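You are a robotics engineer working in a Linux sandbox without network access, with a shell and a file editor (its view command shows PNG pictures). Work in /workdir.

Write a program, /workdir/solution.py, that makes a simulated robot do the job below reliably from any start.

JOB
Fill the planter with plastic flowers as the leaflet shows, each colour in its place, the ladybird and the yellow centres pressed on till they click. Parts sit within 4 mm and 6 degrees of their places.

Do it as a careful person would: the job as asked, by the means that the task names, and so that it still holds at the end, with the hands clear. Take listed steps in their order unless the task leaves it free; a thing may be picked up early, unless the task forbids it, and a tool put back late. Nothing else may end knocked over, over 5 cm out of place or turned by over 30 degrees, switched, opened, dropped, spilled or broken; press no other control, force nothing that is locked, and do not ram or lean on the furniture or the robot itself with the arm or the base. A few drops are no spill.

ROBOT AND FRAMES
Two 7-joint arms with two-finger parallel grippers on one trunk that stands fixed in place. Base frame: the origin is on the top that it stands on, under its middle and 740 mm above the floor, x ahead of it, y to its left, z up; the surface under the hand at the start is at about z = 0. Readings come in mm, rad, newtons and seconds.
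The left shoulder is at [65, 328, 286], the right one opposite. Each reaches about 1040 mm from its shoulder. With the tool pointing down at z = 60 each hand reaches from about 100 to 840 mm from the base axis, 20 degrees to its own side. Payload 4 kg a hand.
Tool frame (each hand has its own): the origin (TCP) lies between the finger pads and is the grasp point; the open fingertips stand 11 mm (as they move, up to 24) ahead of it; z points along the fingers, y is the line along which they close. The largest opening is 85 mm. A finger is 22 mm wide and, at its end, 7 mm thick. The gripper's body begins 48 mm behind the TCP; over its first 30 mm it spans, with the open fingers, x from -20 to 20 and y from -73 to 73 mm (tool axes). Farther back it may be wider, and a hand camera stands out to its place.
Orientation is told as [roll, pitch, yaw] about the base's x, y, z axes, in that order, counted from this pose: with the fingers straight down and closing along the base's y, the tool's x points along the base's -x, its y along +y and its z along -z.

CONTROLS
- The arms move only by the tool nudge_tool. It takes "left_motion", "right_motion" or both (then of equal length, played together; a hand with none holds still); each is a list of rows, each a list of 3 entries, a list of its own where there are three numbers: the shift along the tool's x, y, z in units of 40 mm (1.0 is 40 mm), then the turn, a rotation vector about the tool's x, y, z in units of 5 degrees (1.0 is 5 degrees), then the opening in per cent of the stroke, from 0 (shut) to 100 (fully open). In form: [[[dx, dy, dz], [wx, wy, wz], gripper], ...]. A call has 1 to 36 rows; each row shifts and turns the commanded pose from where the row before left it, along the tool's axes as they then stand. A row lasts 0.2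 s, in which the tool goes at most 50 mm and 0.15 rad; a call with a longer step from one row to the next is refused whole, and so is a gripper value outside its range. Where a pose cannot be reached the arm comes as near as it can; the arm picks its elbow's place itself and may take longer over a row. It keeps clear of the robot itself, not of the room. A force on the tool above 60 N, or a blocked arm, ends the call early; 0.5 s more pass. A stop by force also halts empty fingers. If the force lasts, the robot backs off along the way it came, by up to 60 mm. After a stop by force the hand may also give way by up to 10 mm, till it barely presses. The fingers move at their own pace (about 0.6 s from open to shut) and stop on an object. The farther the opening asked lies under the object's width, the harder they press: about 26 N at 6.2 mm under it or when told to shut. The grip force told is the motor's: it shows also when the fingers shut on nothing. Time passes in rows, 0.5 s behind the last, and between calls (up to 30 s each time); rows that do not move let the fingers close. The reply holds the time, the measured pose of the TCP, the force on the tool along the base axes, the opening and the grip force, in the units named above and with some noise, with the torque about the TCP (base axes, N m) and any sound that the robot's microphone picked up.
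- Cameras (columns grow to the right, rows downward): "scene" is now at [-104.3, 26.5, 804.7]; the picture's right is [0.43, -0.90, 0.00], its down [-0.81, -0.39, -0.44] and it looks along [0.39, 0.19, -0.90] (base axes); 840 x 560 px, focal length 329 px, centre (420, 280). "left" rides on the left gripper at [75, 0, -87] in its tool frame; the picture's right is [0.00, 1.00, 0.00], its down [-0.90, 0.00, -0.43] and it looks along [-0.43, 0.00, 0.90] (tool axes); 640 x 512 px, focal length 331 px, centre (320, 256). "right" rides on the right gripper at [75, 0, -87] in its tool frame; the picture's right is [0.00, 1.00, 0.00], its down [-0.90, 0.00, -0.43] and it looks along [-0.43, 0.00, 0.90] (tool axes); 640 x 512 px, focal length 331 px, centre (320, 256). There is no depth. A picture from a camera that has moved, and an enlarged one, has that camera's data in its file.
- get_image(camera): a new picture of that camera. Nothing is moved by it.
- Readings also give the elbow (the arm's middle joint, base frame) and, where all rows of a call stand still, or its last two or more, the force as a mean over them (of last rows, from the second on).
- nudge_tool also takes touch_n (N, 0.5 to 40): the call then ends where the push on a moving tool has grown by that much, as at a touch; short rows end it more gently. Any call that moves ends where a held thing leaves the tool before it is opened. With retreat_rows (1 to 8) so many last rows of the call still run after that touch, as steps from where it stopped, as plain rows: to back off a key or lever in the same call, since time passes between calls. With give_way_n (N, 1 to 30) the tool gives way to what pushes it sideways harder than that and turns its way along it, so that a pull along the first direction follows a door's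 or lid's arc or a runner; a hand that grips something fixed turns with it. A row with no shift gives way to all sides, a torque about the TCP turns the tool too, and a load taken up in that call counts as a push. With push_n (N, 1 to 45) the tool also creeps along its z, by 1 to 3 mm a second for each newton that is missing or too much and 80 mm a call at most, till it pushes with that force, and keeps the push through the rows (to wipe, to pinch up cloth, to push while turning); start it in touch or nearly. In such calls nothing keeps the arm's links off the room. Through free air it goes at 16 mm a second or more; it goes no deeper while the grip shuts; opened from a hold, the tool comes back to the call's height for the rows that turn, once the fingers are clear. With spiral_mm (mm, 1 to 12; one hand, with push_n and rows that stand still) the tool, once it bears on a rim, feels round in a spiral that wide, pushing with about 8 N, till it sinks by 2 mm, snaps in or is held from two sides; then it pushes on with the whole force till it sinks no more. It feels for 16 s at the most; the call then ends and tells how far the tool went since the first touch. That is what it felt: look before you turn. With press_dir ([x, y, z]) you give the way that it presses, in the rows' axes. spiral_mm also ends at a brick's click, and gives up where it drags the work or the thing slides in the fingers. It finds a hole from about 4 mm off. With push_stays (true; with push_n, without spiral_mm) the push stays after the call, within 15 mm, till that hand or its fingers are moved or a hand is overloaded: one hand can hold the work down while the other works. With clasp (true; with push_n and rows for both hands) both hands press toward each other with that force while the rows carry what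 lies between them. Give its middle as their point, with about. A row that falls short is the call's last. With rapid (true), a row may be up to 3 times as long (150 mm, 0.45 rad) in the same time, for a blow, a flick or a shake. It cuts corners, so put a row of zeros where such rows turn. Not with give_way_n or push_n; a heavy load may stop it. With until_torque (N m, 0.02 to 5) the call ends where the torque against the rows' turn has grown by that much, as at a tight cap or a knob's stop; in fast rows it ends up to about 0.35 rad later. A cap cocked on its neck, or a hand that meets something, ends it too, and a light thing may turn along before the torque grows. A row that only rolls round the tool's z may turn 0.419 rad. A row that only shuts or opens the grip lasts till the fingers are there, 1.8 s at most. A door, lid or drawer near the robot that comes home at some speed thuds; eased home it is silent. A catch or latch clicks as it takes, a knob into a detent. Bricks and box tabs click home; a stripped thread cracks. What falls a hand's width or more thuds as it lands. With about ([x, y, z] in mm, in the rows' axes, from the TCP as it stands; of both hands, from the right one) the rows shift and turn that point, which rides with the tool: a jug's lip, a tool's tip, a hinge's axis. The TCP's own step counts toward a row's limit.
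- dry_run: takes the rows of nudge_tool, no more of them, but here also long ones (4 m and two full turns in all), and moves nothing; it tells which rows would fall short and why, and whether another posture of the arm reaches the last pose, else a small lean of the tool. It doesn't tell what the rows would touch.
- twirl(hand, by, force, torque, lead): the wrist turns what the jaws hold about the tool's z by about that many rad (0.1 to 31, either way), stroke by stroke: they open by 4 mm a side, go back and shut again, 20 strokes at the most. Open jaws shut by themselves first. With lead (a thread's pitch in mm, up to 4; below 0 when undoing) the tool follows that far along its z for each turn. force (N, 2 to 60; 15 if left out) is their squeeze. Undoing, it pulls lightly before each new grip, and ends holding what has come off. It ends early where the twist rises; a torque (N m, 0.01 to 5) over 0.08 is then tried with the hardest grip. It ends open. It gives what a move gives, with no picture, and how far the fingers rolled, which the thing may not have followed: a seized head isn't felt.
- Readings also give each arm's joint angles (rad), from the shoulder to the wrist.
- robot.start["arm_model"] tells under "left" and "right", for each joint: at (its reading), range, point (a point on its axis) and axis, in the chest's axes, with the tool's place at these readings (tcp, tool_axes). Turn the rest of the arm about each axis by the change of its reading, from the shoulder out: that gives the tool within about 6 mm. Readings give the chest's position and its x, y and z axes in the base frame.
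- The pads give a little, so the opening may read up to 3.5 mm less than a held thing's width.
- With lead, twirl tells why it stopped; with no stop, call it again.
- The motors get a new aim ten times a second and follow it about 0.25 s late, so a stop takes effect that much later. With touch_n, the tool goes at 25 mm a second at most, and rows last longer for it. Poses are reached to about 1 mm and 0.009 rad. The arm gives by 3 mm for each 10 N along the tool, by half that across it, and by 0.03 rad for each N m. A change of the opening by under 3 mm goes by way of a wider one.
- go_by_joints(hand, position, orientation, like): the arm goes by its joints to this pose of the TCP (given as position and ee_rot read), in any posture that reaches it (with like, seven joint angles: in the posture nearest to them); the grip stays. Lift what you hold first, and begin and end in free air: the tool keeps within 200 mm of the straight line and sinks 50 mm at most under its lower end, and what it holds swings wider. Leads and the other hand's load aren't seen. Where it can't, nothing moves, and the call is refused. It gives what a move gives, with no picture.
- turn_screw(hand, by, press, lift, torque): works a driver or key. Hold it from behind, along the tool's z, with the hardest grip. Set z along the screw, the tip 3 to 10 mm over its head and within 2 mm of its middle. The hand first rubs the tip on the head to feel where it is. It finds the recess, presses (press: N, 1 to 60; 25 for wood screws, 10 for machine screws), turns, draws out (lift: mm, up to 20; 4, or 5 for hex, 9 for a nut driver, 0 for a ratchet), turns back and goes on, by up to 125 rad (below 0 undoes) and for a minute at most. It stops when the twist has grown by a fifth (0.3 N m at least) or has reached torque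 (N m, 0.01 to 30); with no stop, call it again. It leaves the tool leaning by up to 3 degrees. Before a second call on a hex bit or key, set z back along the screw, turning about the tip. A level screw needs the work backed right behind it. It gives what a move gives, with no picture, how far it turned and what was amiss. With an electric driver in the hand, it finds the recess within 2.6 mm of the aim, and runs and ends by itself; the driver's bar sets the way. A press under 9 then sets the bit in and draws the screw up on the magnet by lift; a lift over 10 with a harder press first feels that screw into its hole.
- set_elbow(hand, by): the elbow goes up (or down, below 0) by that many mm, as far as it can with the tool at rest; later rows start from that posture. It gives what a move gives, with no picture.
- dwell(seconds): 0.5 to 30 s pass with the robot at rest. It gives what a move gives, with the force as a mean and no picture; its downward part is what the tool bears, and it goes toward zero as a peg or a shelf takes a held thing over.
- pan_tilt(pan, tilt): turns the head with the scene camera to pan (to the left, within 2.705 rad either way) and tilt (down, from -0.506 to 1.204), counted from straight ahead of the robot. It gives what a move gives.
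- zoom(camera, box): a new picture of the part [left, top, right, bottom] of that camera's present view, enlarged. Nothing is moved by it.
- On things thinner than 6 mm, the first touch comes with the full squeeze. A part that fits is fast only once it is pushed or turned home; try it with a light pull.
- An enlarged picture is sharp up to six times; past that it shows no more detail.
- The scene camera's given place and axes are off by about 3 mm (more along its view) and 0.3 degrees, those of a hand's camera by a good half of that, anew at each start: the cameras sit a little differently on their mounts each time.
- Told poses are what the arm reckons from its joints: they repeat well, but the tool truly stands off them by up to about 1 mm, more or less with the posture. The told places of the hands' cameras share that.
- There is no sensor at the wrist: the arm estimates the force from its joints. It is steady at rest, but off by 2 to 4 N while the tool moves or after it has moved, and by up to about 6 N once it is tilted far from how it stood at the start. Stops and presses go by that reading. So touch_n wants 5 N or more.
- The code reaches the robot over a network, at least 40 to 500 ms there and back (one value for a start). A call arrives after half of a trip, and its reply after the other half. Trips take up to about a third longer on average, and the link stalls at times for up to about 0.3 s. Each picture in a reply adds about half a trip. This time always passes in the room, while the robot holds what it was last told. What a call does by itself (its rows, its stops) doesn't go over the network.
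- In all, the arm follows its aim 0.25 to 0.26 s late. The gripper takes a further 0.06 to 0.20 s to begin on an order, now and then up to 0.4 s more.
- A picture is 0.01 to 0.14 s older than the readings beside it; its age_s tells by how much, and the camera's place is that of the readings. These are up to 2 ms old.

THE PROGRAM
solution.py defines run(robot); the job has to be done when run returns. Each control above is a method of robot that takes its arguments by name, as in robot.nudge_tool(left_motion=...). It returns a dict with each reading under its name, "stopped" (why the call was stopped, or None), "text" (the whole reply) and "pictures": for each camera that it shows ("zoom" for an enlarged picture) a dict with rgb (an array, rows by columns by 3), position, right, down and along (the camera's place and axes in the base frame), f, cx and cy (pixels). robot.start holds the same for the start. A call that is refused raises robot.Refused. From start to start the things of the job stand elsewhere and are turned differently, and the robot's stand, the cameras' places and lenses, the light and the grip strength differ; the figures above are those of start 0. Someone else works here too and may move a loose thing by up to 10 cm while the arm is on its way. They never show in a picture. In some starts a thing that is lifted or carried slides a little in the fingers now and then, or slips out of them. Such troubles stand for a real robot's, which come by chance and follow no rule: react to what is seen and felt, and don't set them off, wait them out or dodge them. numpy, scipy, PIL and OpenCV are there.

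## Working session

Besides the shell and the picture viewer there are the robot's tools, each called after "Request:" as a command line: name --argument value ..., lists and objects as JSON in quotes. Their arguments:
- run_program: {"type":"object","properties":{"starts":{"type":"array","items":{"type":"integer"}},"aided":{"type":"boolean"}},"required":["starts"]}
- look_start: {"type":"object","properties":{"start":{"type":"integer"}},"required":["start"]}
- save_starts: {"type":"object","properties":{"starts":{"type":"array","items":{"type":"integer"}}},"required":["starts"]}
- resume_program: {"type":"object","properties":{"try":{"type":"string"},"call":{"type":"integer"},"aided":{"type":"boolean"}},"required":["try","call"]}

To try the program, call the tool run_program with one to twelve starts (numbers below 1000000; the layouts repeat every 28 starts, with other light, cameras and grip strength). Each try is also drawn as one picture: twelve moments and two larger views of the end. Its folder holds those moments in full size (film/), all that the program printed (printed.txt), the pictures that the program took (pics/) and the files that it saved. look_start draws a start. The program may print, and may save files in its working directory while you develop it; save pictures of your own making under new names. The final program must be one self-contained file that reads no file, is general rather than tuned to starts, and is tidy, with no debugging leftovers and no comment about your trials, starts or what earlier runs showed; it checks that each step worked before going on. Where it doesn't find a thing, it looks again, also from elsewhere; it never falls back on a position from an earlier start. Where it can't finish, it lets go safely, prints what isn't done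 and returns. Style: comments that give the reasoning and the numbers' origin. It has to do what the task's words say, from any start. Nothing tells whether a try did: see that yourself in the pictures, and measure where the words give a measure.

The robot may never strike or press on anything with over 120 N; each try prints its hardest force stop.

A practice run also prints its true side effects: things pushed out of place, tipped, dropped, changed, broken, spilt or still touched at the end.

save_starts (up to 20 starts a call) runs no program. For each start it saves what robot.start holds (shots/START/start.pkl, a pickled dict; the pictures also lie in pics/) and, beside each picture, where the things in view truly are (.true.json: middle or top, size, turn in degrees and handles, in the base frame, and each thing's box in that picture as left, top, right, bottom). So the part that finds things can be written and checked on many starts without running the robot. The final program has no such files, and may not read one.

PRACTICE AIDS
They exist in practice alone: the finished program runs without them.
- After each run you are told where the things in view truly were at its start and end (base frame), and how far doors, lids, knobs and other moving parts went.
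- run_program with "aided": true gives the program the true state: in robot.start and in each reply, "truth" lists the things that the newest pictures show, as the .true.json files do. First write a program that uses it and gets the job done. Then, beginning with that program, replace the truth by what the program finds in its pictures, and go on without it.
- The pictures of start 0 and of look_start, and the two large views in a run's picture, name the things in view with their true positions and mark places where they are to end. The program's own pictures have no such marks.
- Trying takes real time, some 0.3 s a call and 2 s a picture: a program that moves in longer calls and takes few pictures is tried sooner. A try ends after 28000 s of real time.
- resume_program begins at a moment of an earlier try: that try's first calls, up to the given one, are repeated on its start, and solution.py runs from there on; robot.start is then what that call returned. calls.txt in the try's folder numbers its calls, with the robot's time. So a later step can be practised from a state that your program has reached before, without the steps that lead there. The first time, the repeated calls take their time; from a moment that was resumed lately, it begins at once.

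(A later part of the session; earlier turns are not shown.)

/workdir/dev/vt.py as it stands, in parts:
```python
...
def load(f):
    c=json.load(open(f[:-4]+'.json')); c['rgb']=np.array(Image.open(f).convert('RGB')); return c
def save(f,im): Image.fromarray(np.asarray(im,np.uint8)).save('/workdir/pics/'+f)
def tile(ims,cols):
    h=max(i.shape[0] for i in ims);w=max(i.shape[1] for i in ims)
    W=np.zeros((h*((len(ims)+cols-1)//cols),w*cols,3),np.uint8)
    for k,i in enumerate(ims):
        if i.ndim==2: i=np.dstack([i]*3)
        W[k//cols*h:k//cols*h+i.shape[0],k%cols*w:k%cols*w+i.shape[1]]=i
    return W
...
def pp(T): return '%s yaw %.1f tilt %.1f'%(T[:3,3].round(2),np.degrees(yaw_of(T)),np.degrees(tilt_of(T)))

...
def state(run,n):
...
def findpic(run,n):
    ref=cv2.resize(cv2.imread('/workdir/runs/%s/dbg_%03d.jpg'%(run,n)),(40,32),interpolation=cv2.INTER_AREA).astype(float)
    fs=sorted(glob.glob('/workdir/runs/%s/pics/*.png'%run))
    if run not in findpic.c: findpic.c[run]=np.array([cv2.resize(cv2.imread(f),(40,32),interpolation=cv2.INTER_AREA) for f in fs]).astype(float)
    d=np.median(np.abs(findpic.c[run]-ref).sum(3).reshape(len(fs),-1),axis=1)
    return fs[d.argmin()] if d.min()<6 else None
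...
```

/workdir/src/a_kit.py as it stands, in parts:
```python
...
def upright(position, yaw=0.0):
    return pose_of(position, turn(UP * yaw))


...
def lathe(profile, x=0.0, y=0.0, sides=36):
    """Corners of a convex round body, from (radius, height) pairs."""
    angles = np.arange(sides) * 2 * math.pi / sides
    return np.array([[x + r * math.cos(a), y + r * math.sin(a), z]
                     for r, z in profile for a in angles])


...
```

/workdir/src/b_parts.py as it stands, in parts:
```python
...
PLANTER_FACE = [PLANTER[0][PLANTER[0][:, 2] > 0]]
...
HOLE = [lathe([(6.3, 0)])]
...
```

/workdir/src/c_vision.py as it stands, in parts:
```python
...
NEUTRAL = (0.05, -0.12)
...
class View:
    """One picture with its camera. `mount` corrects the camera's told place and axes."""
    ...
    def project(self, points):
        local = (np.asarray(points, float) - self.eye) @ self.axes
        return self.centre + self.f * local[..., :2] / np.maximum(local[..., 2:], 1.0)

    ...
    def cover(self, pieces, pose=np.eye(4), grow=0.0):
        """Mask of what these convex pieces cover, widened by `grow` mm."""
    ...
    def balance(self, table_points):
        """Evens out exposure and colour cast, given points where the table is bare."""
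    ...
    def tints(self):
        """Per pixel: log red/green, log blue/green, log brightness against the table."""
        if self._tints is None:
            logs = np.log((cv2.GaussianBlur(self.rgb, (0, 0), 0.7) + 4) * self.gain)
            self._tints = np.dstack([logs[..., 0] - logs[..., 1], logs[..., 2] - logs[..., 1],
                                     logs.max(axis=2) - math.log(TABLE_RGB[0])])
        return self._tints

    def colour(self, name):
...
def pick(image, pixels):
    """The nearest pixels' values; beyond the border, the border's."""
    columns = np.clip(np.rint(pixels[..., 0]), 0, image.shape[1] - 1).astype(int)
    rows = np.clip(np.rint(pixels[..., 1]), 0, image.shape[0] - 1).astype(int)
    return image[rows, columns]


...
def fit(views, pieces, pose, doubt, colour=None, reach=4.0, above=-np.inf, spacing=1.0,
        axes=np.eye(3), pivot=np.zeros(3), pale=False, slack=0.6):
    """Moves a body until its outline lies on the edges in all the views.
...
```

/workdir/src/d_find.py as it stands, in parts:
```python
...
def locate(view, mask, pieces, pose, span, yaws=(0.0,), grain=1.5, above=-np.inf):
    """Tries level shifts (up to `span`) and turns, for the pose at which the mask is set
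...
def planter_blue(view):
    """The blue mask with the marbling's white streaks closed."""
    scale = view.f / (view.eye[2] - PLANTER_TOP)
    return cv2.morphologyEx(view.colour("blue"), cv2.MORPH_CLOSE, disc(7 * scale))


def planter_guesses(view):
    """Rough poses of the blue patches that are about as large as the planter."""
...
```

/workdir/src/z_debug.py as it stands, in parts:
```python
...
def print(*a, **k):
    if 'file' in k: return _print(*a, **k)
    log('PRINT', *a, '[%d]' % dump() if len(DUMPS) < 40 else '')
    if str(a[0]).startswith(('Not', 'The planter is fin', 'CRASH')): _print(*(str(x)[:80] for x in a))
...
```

View /workdir/pics/a.png

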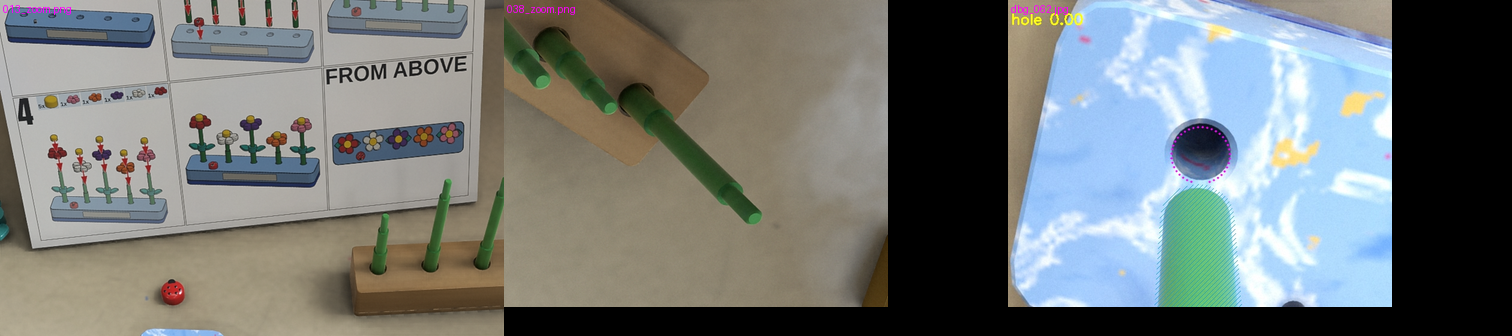

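```bash
cd /workdir && cat > dev/t39.py <<'E'
exec(open('/workdir/dev/vt.py').read())
job=state('038_start35',1); t=job.table
ims=[]
for f in ['012_scene','025_left']:
    v=View(load('/workdir/runs/038_start35/pics/%s.png'%f)); v.balance(t.bare); print(v.gain,len(planter_guesses(v)))
    m=v.cover(PLANTER_FACE,t.planter)>0; T=v.tints()[m]; a,b=T[:,0]-NEUTRAL[0],T[:,1]-NEUTRAL[1]
    print(np.percentile(v.rgb[m],[10,50,90],axis=0).tolist(),np.percentile(np.hypot(a,b),[10,50,90]),np.percentile(np.degrees(np.arctan2(b,a)),[10,50,90]))
    ims+=[cv2.resize(v.rgb.astype(np.uint8),None,fx=.6,fy=.6),cv2.resize(planter_blue(v)*255,None,fx=.6,fy=.6)]
save('a.png',tile(ims,2))
v=View(load(findpic('038_start35',62)),job.arms[1].mount); v.balance(t.bare); g=np.array([363.65,2.62,38.4])
blue = v.rgb[..., 2]; around = pick(blue, v.project(g + lathe([(14, 0), (20, 0)])))
dark = (blue < 0.62 * np.median(around)) & (v.colour("greenish") == 0)
pose, score = locate(v, dark, HOLE, upright(g), 9, grain=1.0); print(score,v.gain,pp(pose), (blue < 0.62 * np.median(around))[v.cover(HOLE,pose)>0].mean(),dark[v.cover(HOLE,pose)>0].mean())
print(fit([v], HOLE, pose, [2, 2, 0, 0, 0, 0], reach=1.5, spacing=0.5)[1])
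E
python3 dev/t39.py
```

```text
[0.97 0.92 0.79] 1
[[175.0, 206.0, 217.0], [209.0, 247.0, 254.0], [241.0, 255.0, 255.0]] [0.05 0.14 0.24] [-176.4 -129.1  175.5]
[0.67 0.65 0.59] 2
[[199.0, 239.0, 248.0], [244.0, 254.0, 255.0], [255.0, 255.0, 255.0]] [0.04 0.06 0.2 ] [119.09 144.29 166.23]
0.7876479625701904 [1. 1. 1.] [359.65   1.62  38.4 ] yaw 0.0 tilt 0.0 0.8550744248985115 0.8550744248985115
0.7692307692307693
```

View /workdir/pics/a.png

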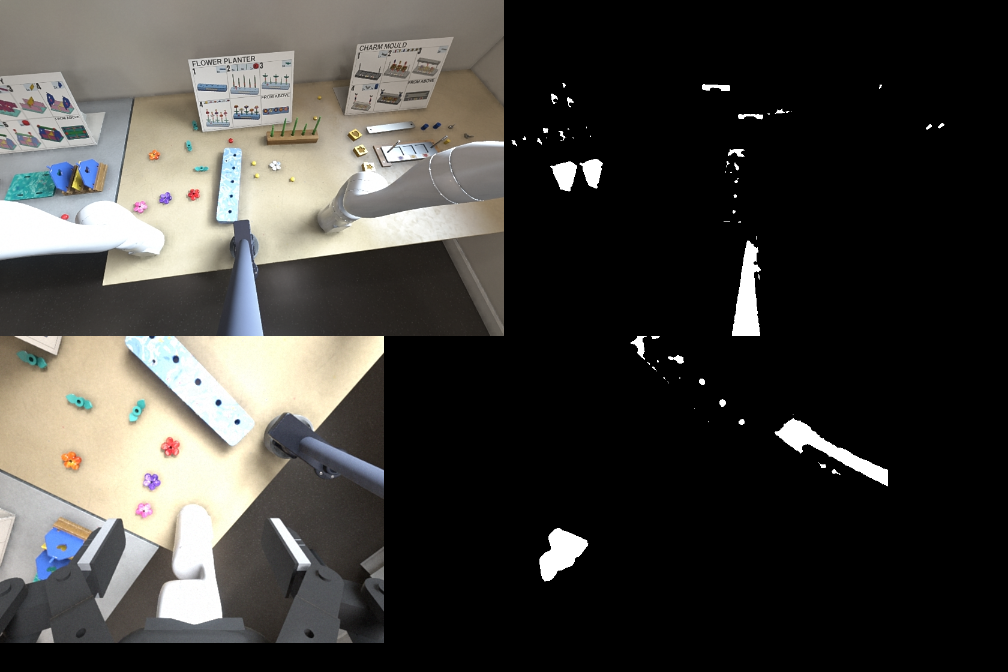

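```bash
cd /workdir && wc -l src/*.py && cat src/a_kit.py src/b_parts.py src/c_vision.py
```

```text
   115 src/a_kit.py
   145 src/b_parts.py
   257 src/c_vision.py
   305 src/d_find.py
   264 src/e_arm.py
   144 src/f_table.py
   153 src/g_pilot.py
   337 src/h_scout.py
   289 src/i_plan.py
   420 src/j_job.py
    55 src/z_debug.py
  2484 total
"""Builds the flower planter kit as its leaflet shows.

The scene camera finds the parts and reads the leaflet. The fits are only 0.3 mm
loose, with lead-ins of about 1.4 mm, so every part and every seat is measured again
from close by, by fitting its outline in a calibrated hand camera. Lengths are in mm,
angles in rad, and a pose is a 4 x 4 matrix in the base frame.
"""
import functools
import itertools
import math
from collections import Counter, namedtuple

import cv2
import numpy as np
from scipy.optimize import least_squares, linear_sum_assignment
from scipy.spatial import KDTree
from scipy.spatial.distance import cdist
from scipy.spatial.transform import Rotation

# ---------------------------------------------------------------- geometry

UP = np.array([0.0, 0.0, 1.0])
CLOCK = np.arange(-6, 6) * math.pi / 6  # twelve directions all round
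FINGERS_DOWN = np.diag([-1.0, 1.0, -1.0])  # the tool's axes at roll = pitch = yaw = 0


class Setback(Exception):
    """A step did not work out; the caller looks again and retries."""


def misgiving(failures):
    """The cost of trying again what has failed so often."""
    return 2 * (4 ** failures - 1)


def wrap(angle, period=2 * math.pi):
    return (angle + period / 2) % period - period / 2


def norm(vector):
    return float(np.linalg.norm(vector))


def turn(vector):
    return cv2.Rodrigues(np.asarray(vector, float))[0]


def turn_vector(matrix):
    return Rotation.from_matrix(matrix).as_rotvec()


def heading(angle):
    return np.array([math.cos(angle), math.sin(angle), 0.0])


def bearing(vector):
    return math.atan2(vector[1], vector[0])


def pose_of(position, axes=np.eye(3)):
    pose = np.eye(4)
    pose[:3, :3], pose[:3, 3] = axes, position
    return pose


def upright(position, yaw=0.0):
    return pose_of(position, turn(UP * yaw))


def shifted(pose, shift):
    return pose_of(pose[:3, 3] + shift, pose[:3, :3])


def inverse(pose):
    return pose_of(-pose[:3, :3].T @ pose[:3, 3], pose[:3, :3].T)


def carry(pose, points):
    return np.asarray(points, float) @ pose[:3, :3].T + pose[:3, 3]


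def yaw_of(pose):
    return bearing(pose[:3, 0])


def tilt_of(pose):
    return math.acos(np.clip(pose[2, 2], -1, 1))


def apart(a, b):
    """Level distance between two poses."""
    return norm(a[:2, 3] - b[:2, 3])


def turned_alike(a, b):
    """Whether two poses are turned by less than 25 degrees against each other."""
    return norm(a[:3, :3] - b[:3, :3]) < 0.6


def tool_axes(yaw, lean=0.0):
    """Fingers down, turned by yaw, then leant about the line on which they close."""
    return turn(UP * yaw) @ FINGERS_DOWN @ turn([0, lean, 0])


def lathe(profile, x=0.0, y=0.0, sides=36):
    """Corners of a convex round body, from (radius, height) pairs."""
    angles = np.arange(sides) * 2 * math.pi / sides
    return np.array([[x + r * math.cos(a), y + r * math.sin(a), z]
                     for r, z in profile for a in angles])


def block(xs, ys, zs):
    return np.array(list(itertools.product(xs, ys, zs)), float)


# ---------------------------------------------------------------- the kit
# Sizes are measured in close-up pictures. Each body's origin is the middle of its underside.

TRUST = 0.62  # share of an outline that must be found to believe in a thing
SURE_STEM = 0.85  # a stem's sides alone, which fit any green line, are about 0.7 of its outline


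class Kind:
    """A sort of part.

    pieces: convex bodies that make up its shape; folds: how often it looks alike in a full
    turn (0: round); spins: the tool's yaws that can grip it; handles: the rings that the
    fingers may close on, the first of them if it stands upright."""

    def __init__(self, name, pieces, folds=0, spins=range(0, 360, 15), handles=None):
        self.name, self.pieces, self.folds = name, pieces, folds
        self.spins = np.radians(spins)
        self.corners = np.vstack(pieces)
        self.handles = [lathe([ring]) for ring in handles] if handles else [self.corners]
        self.height = self.corners[:, 2].max()
        self.radius = np.hypot(*self.corners[:, :2].T).max()
        self.size = max(self.radius, self.height / 2)
        self.tipping = math.atan2(self.radius, self.height / 2)  # from less tilt, it falls back
        self.trust = 0.72 if self.size < 15 else TRUST  # many things are small and nearly round

    def tint(self, colour):
        """The colour class that shows it in close views."""
        return "greenish" if self in STEMS else colour

    def alike(self):
        """The turns about its axis that leave it as it was."""
        return np.linspace(0, 2 * math.pi, self.folds or 24, endpoint=False)

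    def middle(self, pose):
        return carry(pose, UP * self.height / 2)

    def bottom(self, pose):
        return carry(pose, self.corners)[:, 2].min()

    def resting(self, axes, place):
        """Its pose with these axes, its middle over the place and its lowest point level with it."""
        pose = pose_of(place - axes[:, 2] * self.height / 2, axes)
        return shifted(pose, UP * (place[2] - self.bottom(pose)))


def stem_pieces(length):
    return [lathe([(5, 0), (6, 1), (6, STEM_STEP)]),
            lathe([(4.5, STEM_STEP), (4.5, length - STEM_TIP)]),
            lathe([(3, length - STEM_TIP), (3, length - 1.3), (1.7, length)])]


STEM_STEP, STEM_TIP = 58.0, 20.0  # length of the thick foot and of the thin tip
DOME = [(1, 0), (1, 8.5), (0.95, 10), (0.85, 11), (0.63, 12), (0.15, 13)]
LEAF = np.array([[x, side * half, 1.8 + 0.27 * x + face]
                 for x, half in [(7, 3.8), (10, 7.2), (13, 9.4), (17, 10.1), (21, 8.9), (25, 5.7),
                                 (30.6, 0.2)] for side in (-1, 1) for face in (0, 3.2)])
PETAL = np.vstack([lathe([(8.7, 0), (9.2, 3), (8.9, 9), (7.3, 11.3), (5.5, 12.4)], x=15.9),
                   [[0, 0, 0], [0, 0, 8]]])

# A stem is held by its middle section with its tip well short of the palm. A collar is
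# held across its hub, a head between one petal and the two opposite it, and the ladybird
# anywhere but on its bump of a head.
TALL = Kind("tall stem", stem_pieces(144), handles=[(4.5, 101), (4.5, 76), (6, 42), (6, 14)])
SHORT = Kind("short stem", stem_pieces(104), handles=[(4.5, 76), (6, 42), (6, 14)])
COLLAR = Kind("leaf collar", [lathe([(10, 0), (10, 14)]), LEAF, LEAF * [-1, 1, 1]],
              folds=2, spins=(0, 180))
HEAD = Kind("head", [PETAL @ turn(UP * k * 0.4 * math.pi) for k in range(5)],
            folds=5, spins=range(18, 360, 36))
CENTRE = Kind("centre", [lathe([(9 * r, z) for r, z in DOME])])
LADYBIRD = Kind("ladybird", [lathe([(10.4 * r, z) for r, z in DOME])], folds=1,
                spins=[side + off for side in (0, 180) for off in range(-45, 46, 15)])
STEMS, SNAPS, ON_STEMS = (TALL, SHORT), (CENTRE, LADYBIRD), (COLLAR, HEAD, CENTRE)
HEAD_COLOURS = ("red", "white", "purple", "orange", "pink")
# The ladybird's black head and spots: distance from its axis, degrees from its x, radius.
MARKINGS = [(7.6, 0, 2.6)] + [(r, side * a, 1.2) for r, a in [(3.7, 65), (7.2, 108), (6.15, 150)]
                              for side in (-1, 1)]

PLANTER_TOP, HOLE_RIM, HOLE_FLOOR = 40.0, 38.4, 12.0  # the dark rim lies under the lead-in
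PLANTER = [np.vstack([lathe([(14, 0), (14, PLANTER_TOP)], x, y, 24)
                      for x in (-141, 141) for y in (-23, 23)])]
PLANTER_FACE = [PLANTER[0][PLANTER[0][:, 2] > 0]]
HOLES = np.array([[x, 10.0, HOLE_RIM] for x in range(-120, 121, 60)])
HOLE = [lathe([(6.3, 0)])]
PEG_AT = np.array([-90.0, -21.0, PLANTER_TOP])
PEG = [lathe([(3, 0), (3, 5.8), (1.8, 7)])]
SNAP_DEPTH = 7.0  # how far the peg or a stem's tip goes into its cap
RACK_TOP, RACK_FLOOR = 38.0, 6.0
RACK = [block((-113, 113), (-25, 25), (0, RACK_TOP))]
# The leaflet is an A3 board leaning back by 30 degrees. In its view from above, the five
# yellow centres make a level row; its origin is on the table under the middle one.
DOT_HEIGHT, DOT_PITCH, LEAFLET_LEAN = 59.5, 23.6, math.radians(30)
LEAFLET_MIDDLE = 134.0
LEAFLET = [block((x - 34, x - 19), LEAFLET_MIDDLE + np.array([-211, 211]), (0, 1.74 * (x + 15)))
           for x in range(0, 150, 15)]


class Part:
    """A loose part. One that has `fallen` may lie any way up."""

    def __init__(self, kind, colour, pose, fallen=False):
        self.kind, self.colour, self.pose, self.fallen = kind, colour, pose, fallen
        self.failed = []  # holds that did not work
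        self.unseen = self.cornered = 0  # how often no view of it, or no hold on it, was to be had

    def middle(self):
        return self.kind.middle(self.pose)


class Seat:
    """Where a part belongs, in the planter's frame. `depth` is how far the part slides
    after first meeting what takes it, and `stem` is the kind of stem in its hole."""

    def __init__(self, kind, colour, hole=None):
        self.kind, self.colour, self.hole = kind, colour, hole
        self.filled = self.home = self.checked = False
        self.attempts = self.looks = self.unseen = 0
        self.failed = []  # holds with which a part could not be seated
        if kind is LADYBIRD:
            self.stem, self.depth, self.place = None, SNAP_DEPTH, upright(PEG_AT, -math.pi / 2)
            return
        self.stem = SHORT if hole % 2 else TALL
        if kind in STEMS:
            entry, self.depth = PLANTER_TOP, PLANTER_TOP - HOLE_FLOOR
        else:
            entry = HOLE_FLOOR + self.stem.height
            self.depth = {COLLAR: TALL.height - STEM_STEP, HEAD: STEM_TIP, CENTRE: SNAP_DEPTH}[kind]
        self.place = upright([*HOLES[hole, :2], entry - self.depth])

    def __str__(self):
        where = "" if self.hole is None else f" of flower {self.hole + 1}"
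        return f"{self.colour} {self.kind.name}{where}"


def seats_in_order(colours):
    """The leaflet's steps 2 to 4. Within a step, low parts go first, so that the hand
    never has to work between taller neighbours."""
    low_first = (1, 3, 0, 2, 4)
    seats = [Seat(LADYBIRD, "red")]
    seats += [Seat(SHORT if hole % 2 else TALL, "green", hole) for hole in low_first]
    seats += [Seat(COLLAR, "teal", hole) for hole in (0, 2, 4)]
    for hole in low_first:
        seats += [Seat(HEAD, colours[hole], hole), Seat(CENTRE, "yellow", hole)]
    return seats


# ---------------------------------------------------------------- pictures

# Pictures are scaled so that the table top gets this colour. Hue (degrees) and strength
# are then taken in the plane (log red/green, log blue/green) about the colour of white
# plastic. Each entry gives the hue sector that a colour fills and its least strength.
TABLE_RGB = np.array([170.0, 153.0, 120.0])
NEUTRAL = (0.05, -0.12)
HUES = {"red": (-22, 17, 0.55), "pink": (17, 48, 0.25), "purple": (48, 100, 0.24),
        "blue": (105, 160, 0.2), "teal": (160, 205, 0.3), "green": (210, 258, 0.4),
        "yellow": (260, 292, 0.42), "orange": (292, 338, 0.55)}


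class View:
    """One picture with its camera. `mount` corrects the camera's told place and axes."""

    def __init__(self, picture, mount=np.zeros(6)):
        self.rgb = np.asarray(picture["rgb"], np.float32)
        self.f = picture["f"]
        self.centre = np.array([picture["cx"], picture["cy"]]) - 0.5
        self.size = np.array(self.rgb.shape[1::-1])
        axes = np.array([picture["right"], picture["down"], picture["along"]]).T
        self.told = pose_of(picture["position"], Rotation.from_matrix(axes).as_matrix())
        self.remount(mount)
        self.tool = np.eye(4)  # for a hand camera, the pose of its tool
        self.gain = np.ones(3, np.float32)
        self.hidden = np.zeros(self.rgb.shape[:2], np.uint8)
        self._tints = None

    def remount(self, mount):
        camera = self.told @ pose_of(mount[:3], turn(mount[3:]))
        self.eye, self.axes = camera[:3, 3], camera[:3, :3]

    def project(self, points):
        local = (np.asarray(points, float) - self.eye) @ self.axes
        return self.centre + self.f * local[..., :2] / np.maximum(local[..., 2:], 1.0)

    def on_level(self, pixels, z):
        """Where the rays through these pixels meet the height z."""
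        flat = (np.asarray(pixels, float) - self.centre) / self.f
        rays = flat @ self.axes[:, :2].T + self.axes[:, 2]
        return self.eye + rays * (z - self.eye[2]) / np.minimum(rays[..., 2:], -1e-3)

    def scale(self, point):
        """Pixels to the millimetre at this point."""
        return self.f / max((point - self.eye) @ self.axes[:, 2], 1.0)

    def contains(self, pixels):
        return ((pixels >= 1) & (pixels <= self.size - 2)).all(axis=-1)

    def shows(self, pixels):
        return self.contains(pixels) & (pick(self.hidden, pixels) == 0)

    def frames(self, pieces, pose):
        """Whether the body is in the picture; a scrap of outline at its border fits anything."""
        return self.contains(self.project(carry(pose, np.vstack(pieces)))).mean() > 0.85

    def cover(self, pieces, pose=np.eye(4), grow=0.0):
        """Mask of what these convex pieces cover, widened by `grow` mm."""
        mask = np.zeros(self.rgb.shape[:2], np.uint8)
        for piece in pieces:
            points = carry(pose, piece)
            depth = (points - self.eye) @ self.axes[:, 2:] - 10
            ahead = depth[:, 0] > 0
            if not ahead.any():
                continue
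            # What reaches behind the camera is cut off just before it.
            shares = depth[ahead, None] / (depth[ahead, None] - depth[~ahead])
            cuts = points[ahead, None] * (1 - shares) + points[~ahead] * shares
            pixels = self.project(np.vstack([points[ahead], cuts.reshape(-1, 3)]))
            hull = cv2.convexHull(pixels.round().astype(np.int32))
            cv2.fillConvexPoly(mask, hull, 1)
            if grow:
                width = int(2 * grow * self.scale(points[ahead].mean(axis=0)))
                cv2.polylines(mask, [hull], True, 1, min(max(width, 1), 250))
        return mask

    def hide(self, pieces, pose):
        self.hidden |= self.cover(pieces, pose, 0.6)

    def balance(self, table_points):
        """Evens out exposure and colour cast, given points where the table is bare."""
        pixels = self.project(table_points)
        found = pick(self.rgb, pixels[self.shows(pixels)]) + 4
        warmth = np.log(found[:, 0] / found[:, 2])
        found = found[(warmth > -0.02) & (warmth < 0.75) & (found[:, 1] > 55)]
        if len(found) > 30:
            self.gain = (TABLE_RGB / np.median(found, axis=0)).astype(np.float32)
            self._tints = None

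    def tints(self):
        """Per pixel: log red/green, log blue/green, log brightness against the table."""
        if self._tints is None:
            logs = np.log((cv2.GaussianBlur(self.rgb, (0, 0), 0.7) + 4) * self.gain)
            self._tints = np.dstack([logs[..., 0] - logs[..., 1], logs[..., 2] - logs[..., 1],
                                     logs.max(axis=2) - math.log(TABLE_RGB[0])])
        return self._tints

    def colour(self, name):
        tints = self.tints()
        a, b, light = tints[..., 0] - NEUTRAL[0], tints[..., 1] - NEUTRAL[1], tints[..., 2]
        strength = np.hypot(a, b)
        if name == "white":
            mask = (b - a > -0.08) & (strength < 0.3) & (light > -0.4)
        elif name == "greenish":  # a glossy stem mirrors what is under it, and is olive over wood
            mask = (tints[..., :2].max(axis=2) < -0.08) | ((a < 0) & (a + b < -0.38))
        else:
            low, high, least = HUES[name]
            hue = np.degrees(np.arctan2(b, a))
            mask = ((hue - low) % 360 < high - low) & (strength > least) & (light > -1.7)
        return (mask & (self.hidden == 0)).astype(np.uint8)


def pick(image, pixels):
    """The nearest pixels' values; beyond the border, the border's."""
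    columns = np.clip(np.rint(pixels[..., 0]), 0, image.shape[1] - 1).astype(int)
    rows = np.clip(np.rint(pixels[..., 1]), 0, image.shape[0] - 1).astype(int)
    return image[rows, columns]


def sample(image, pixels):
    """Interpolated values for a two-dimensional array of pixels."""
    pixels = np.asarray(pixels, np.float32)
    return cv2.remap(np.asarray(image, np.float32), pixels[..., 0], pixels[..., 1],
                     cv2.INTER_LINEAR, borderMode=cv2.BORDER_REPLICATE)


def disc(radius):
    side = 2 * max(int(round(radius)), 1) + 1
    return cv2.getStructuringElement(cv2.MORPH_ELLIPSE, (side, side))


def blobs(mask, least):
    """The pixels of each connected patch with at least so many of them, largest first."""
    count, labels, stats, _ = cv2.connectedComponentsWithStats(mask, connectivity=4)
    for label in sorted(range(1, count), key=lambda k: -stats[k, 4]):
        x, y, w, h, area = stats[label]
        if area >= least:
            yield np.argwhere(labels[y:y + h, x:x + w] == label)[:, ::-1] + [x, y]


# ---------------------------------------------------------------- outline fitting

def outline(view, pieces, pose, spacing):
    """Points of a body (its own frame) on its outline, and their normals in the picture."""
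    hulls = []
    for piece in pieces:
        pixels = view.project(carry(pose, piece))
        order = cv2.convexHull(pixels.astype(np.float32), returnPoints=False)[:, 0]
        order = np.append(order, order[0])
        edges = np.diff(pixels[order], axis=0)
        lengths = np.maximum(np.hypot(*edges.T), 1e-6)
        normals = edges[:, ::-1] * [1, -1] / lengths[:, None]
        hulls.append((piece[order], lengths, normals, (pixels[order[:-1]] * normals).sum(axis=1)))
    step = spacing * view.scale(pose[:3, 3])
    all_points, all_normals = [], []
    for index, (corners, lengths, normals, _) in enumerate(hulls):
        marks = np.append(0, np.cumsum(lengths))
        along = np.arange(step / 2, marks[-1], step)
        points = np.column_stack([np.interp(along, marks, column) for column in corners.T])
        normals = normals[np.searchsorted(marks, along) - 1]
        beyond = view.project(carry(pose, points)) + normals * step / 2
        keep = view.shows(beyond) & view.shows(beyond - normals * step)
        for other, (_, _, sides, offsets) in enumerate(hulls):
            if other != index:
                keep &= (beyond @ sides.T - offsets).max(axis=1) > 0
        all_points.append(points[keep])
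        all_normals.append(normals[keep])
    return np.vstack(all_points), np.vstack(all_normals)


def likeness(view, pieces, pose):
    """How much each pixel looks like the body rather than like what surrounds it (0 to 1).
    The colours are learnt from the picture itself, so light and background do not matter."""
    inside = (view.cover(pieces, pose) > 0) & (view.hidden == 0)
    around = (view.cover(pieces, pose, 7) > 0) & ~inside
    cells = np.clip((view.tints() + [1.6, 1.6, 2.4]) / [0.05, 0.05, 0.2], 0, [63, 63, 15])
    cells = cells.astype(np.int32) @ np.array([64 * 16, 16, 1], np.int32)
    shares = []
    for region in (inside, around):
        counts = np.bincount(cells[region], minlength=64 * 64 * 16).reshape(64, 64, 16)
        counts = cv2.GaussianBlur(counts.astype(np.float32), (0, 0), 0.7)
        shares.append(counts.ravel() / max(region.sum(), 1))
    return (shares[0] / (shares[0] + shares[1] + 1e-6))[cells].astype(np.float32)


def step_across(profiles, band):
    """At each place along the profiles, the mean of `band` values before it less that after it."""
    sums = np.cumsum(profiles, axis=1)
    return (2 * sums[:, band:-band] - sums[:, :-2 * band] - sums[:, 2 * band:]) / band


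def find_edges(view, inside, pixels, normals, reach, scale, pale):
    """Along each normal, how far off (px) the body ends, and how clearly (0 to 1)."""
    band = max(int(1.2 * scale), 2)
    steps = np.arange(-int(reach * scale) - band - 1, int(reach * scale) + band + 2)
    lines = pixels[:, None] + normals[:, None] * steps[:, None]
    drop, places = step_across(sample(inside, lines), band), steps[band:-band] + 0.5
    if pale:
        # The sides of a white part mirror the table, so its edge shows only by being sharp.
        fine = max(band // 3, 1)
        along = normals[:, None, ::-1] * [1, -1]
        logs = np.log(sum(sample(view.rgb, lines + k * along) for k in (-1.5, 0, 1.5)) + 24)
        sharp = (step_across(logs, fine)[:, band - fine:fine - band]
                 - step_across(logs, band) * fine / band)
        sharp = np.linalg.norm(sharp, axis=2)
        drop = 0.2 * drop + sharp / (sharp + 0.08)
    best = np.argmax(drop - 0.15 * np.abs(places) / places[-1], axis=1)
    # The colour classes say which edge it is; the colour's steepest change says where.
    change = np.square(np.diff(sample(view.rgb, lines), axis=1)).sum(axis=2)
    near = np.abs(places - places[best, None]) <= max(0.3 * scale, 1.5)
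    weights = np.square(change[:, band:band + len(places)]) * near + 1e-6 * near
    return (weights * places).sum(axis=1) / weights.sum(axis=1), drop[np.arange(len(best)), best]


def fit(views, pieces, pose, doubt, colour=None, reach=4.0, above=-np.inf, spacing=1.0,
        axes=np.eye(3), pivot=np.zeros(3), pale=False, slack=0.6):
    """Moves a body until its outline lies on the edges in all the views.

    `doubt` is how far the first guess may be off: three shifts and three turns along
    `axes`, about its point `pivot`. Only the body above the height `above` is used.
    Returns the pose and the share of the outline that found its edge within `slack` mm."""
    doubt = np.kron(np.eye(2), axes) * doubt
    moved, share = np.zeros(6), 0.0
    for span in (reach, reach, max(reach / 2, 2.5 * slack), 2.5 * slack, 2 * slack):
        slopes, gaps, clarity, limits = [], [], [], []
        for view in views:
            points, normals = outline(view, pieces, pose, spacing)
            keep = points[:, 2] > above
            if keep.sum() < 6:
                continue
            points, normals = carry(pose, points[keep]), normals[keep]
            pixels, scale = view.project(points), view.scale(points.mean(axis=0))
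            inside = view.colour(colour) if colour else likeness(view, pieces, pose)
            gap, clear = find_edges(view, inside, pixels, normals, span, scale, pale)
            slope = np.column_stack([((view.project(points + 0.1 * axis) - pixels) * normals)
                                     .sum(axis=1) for axis in np.eye(3)]) * 10 / scale
            slopes.append(np.hstack([slope, np.cross(points - carry(pose, pivot), slope)]))
            gaps.append(gap / scale)
            clarity.append(clear)
            limits.append(np.full(len(gap), slack + 1.0 / scale))
        if not slopes:
            return pose, 0.0
        slopes, gaps = np.vstack(slopes) @ doubt, np.concatenate(gaps)
        clear = np.concatenate(clarity) > 0.3
        step = np.zeros(6)
        for width in (span, span / 2, span / 4, span / 4):
            # Neighbouring edge points err together, so each counts as good to 0.5 mm only.
            weights = clear / (1 + ((gaps - slopes @ step) / width) ** 2) ** 2 / 0.5 ** 2
            step = np.linalg.solve(slopes.T * weights @ slopes + np.eye(6),
                                   slopes.T * weights @ gaps - moved)
        moved += step
        share = float(np.mean(clear & (np.abs(gaps - slopes @ step) < np.concatenate(limits))))
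        step = doubt @ step
        pose = pose_of(carry(pose, pivot) + step[:3], turn(step[3:]) @ pose[:3, :3]) @ pose_of(-pivot)
    return pose, share
```

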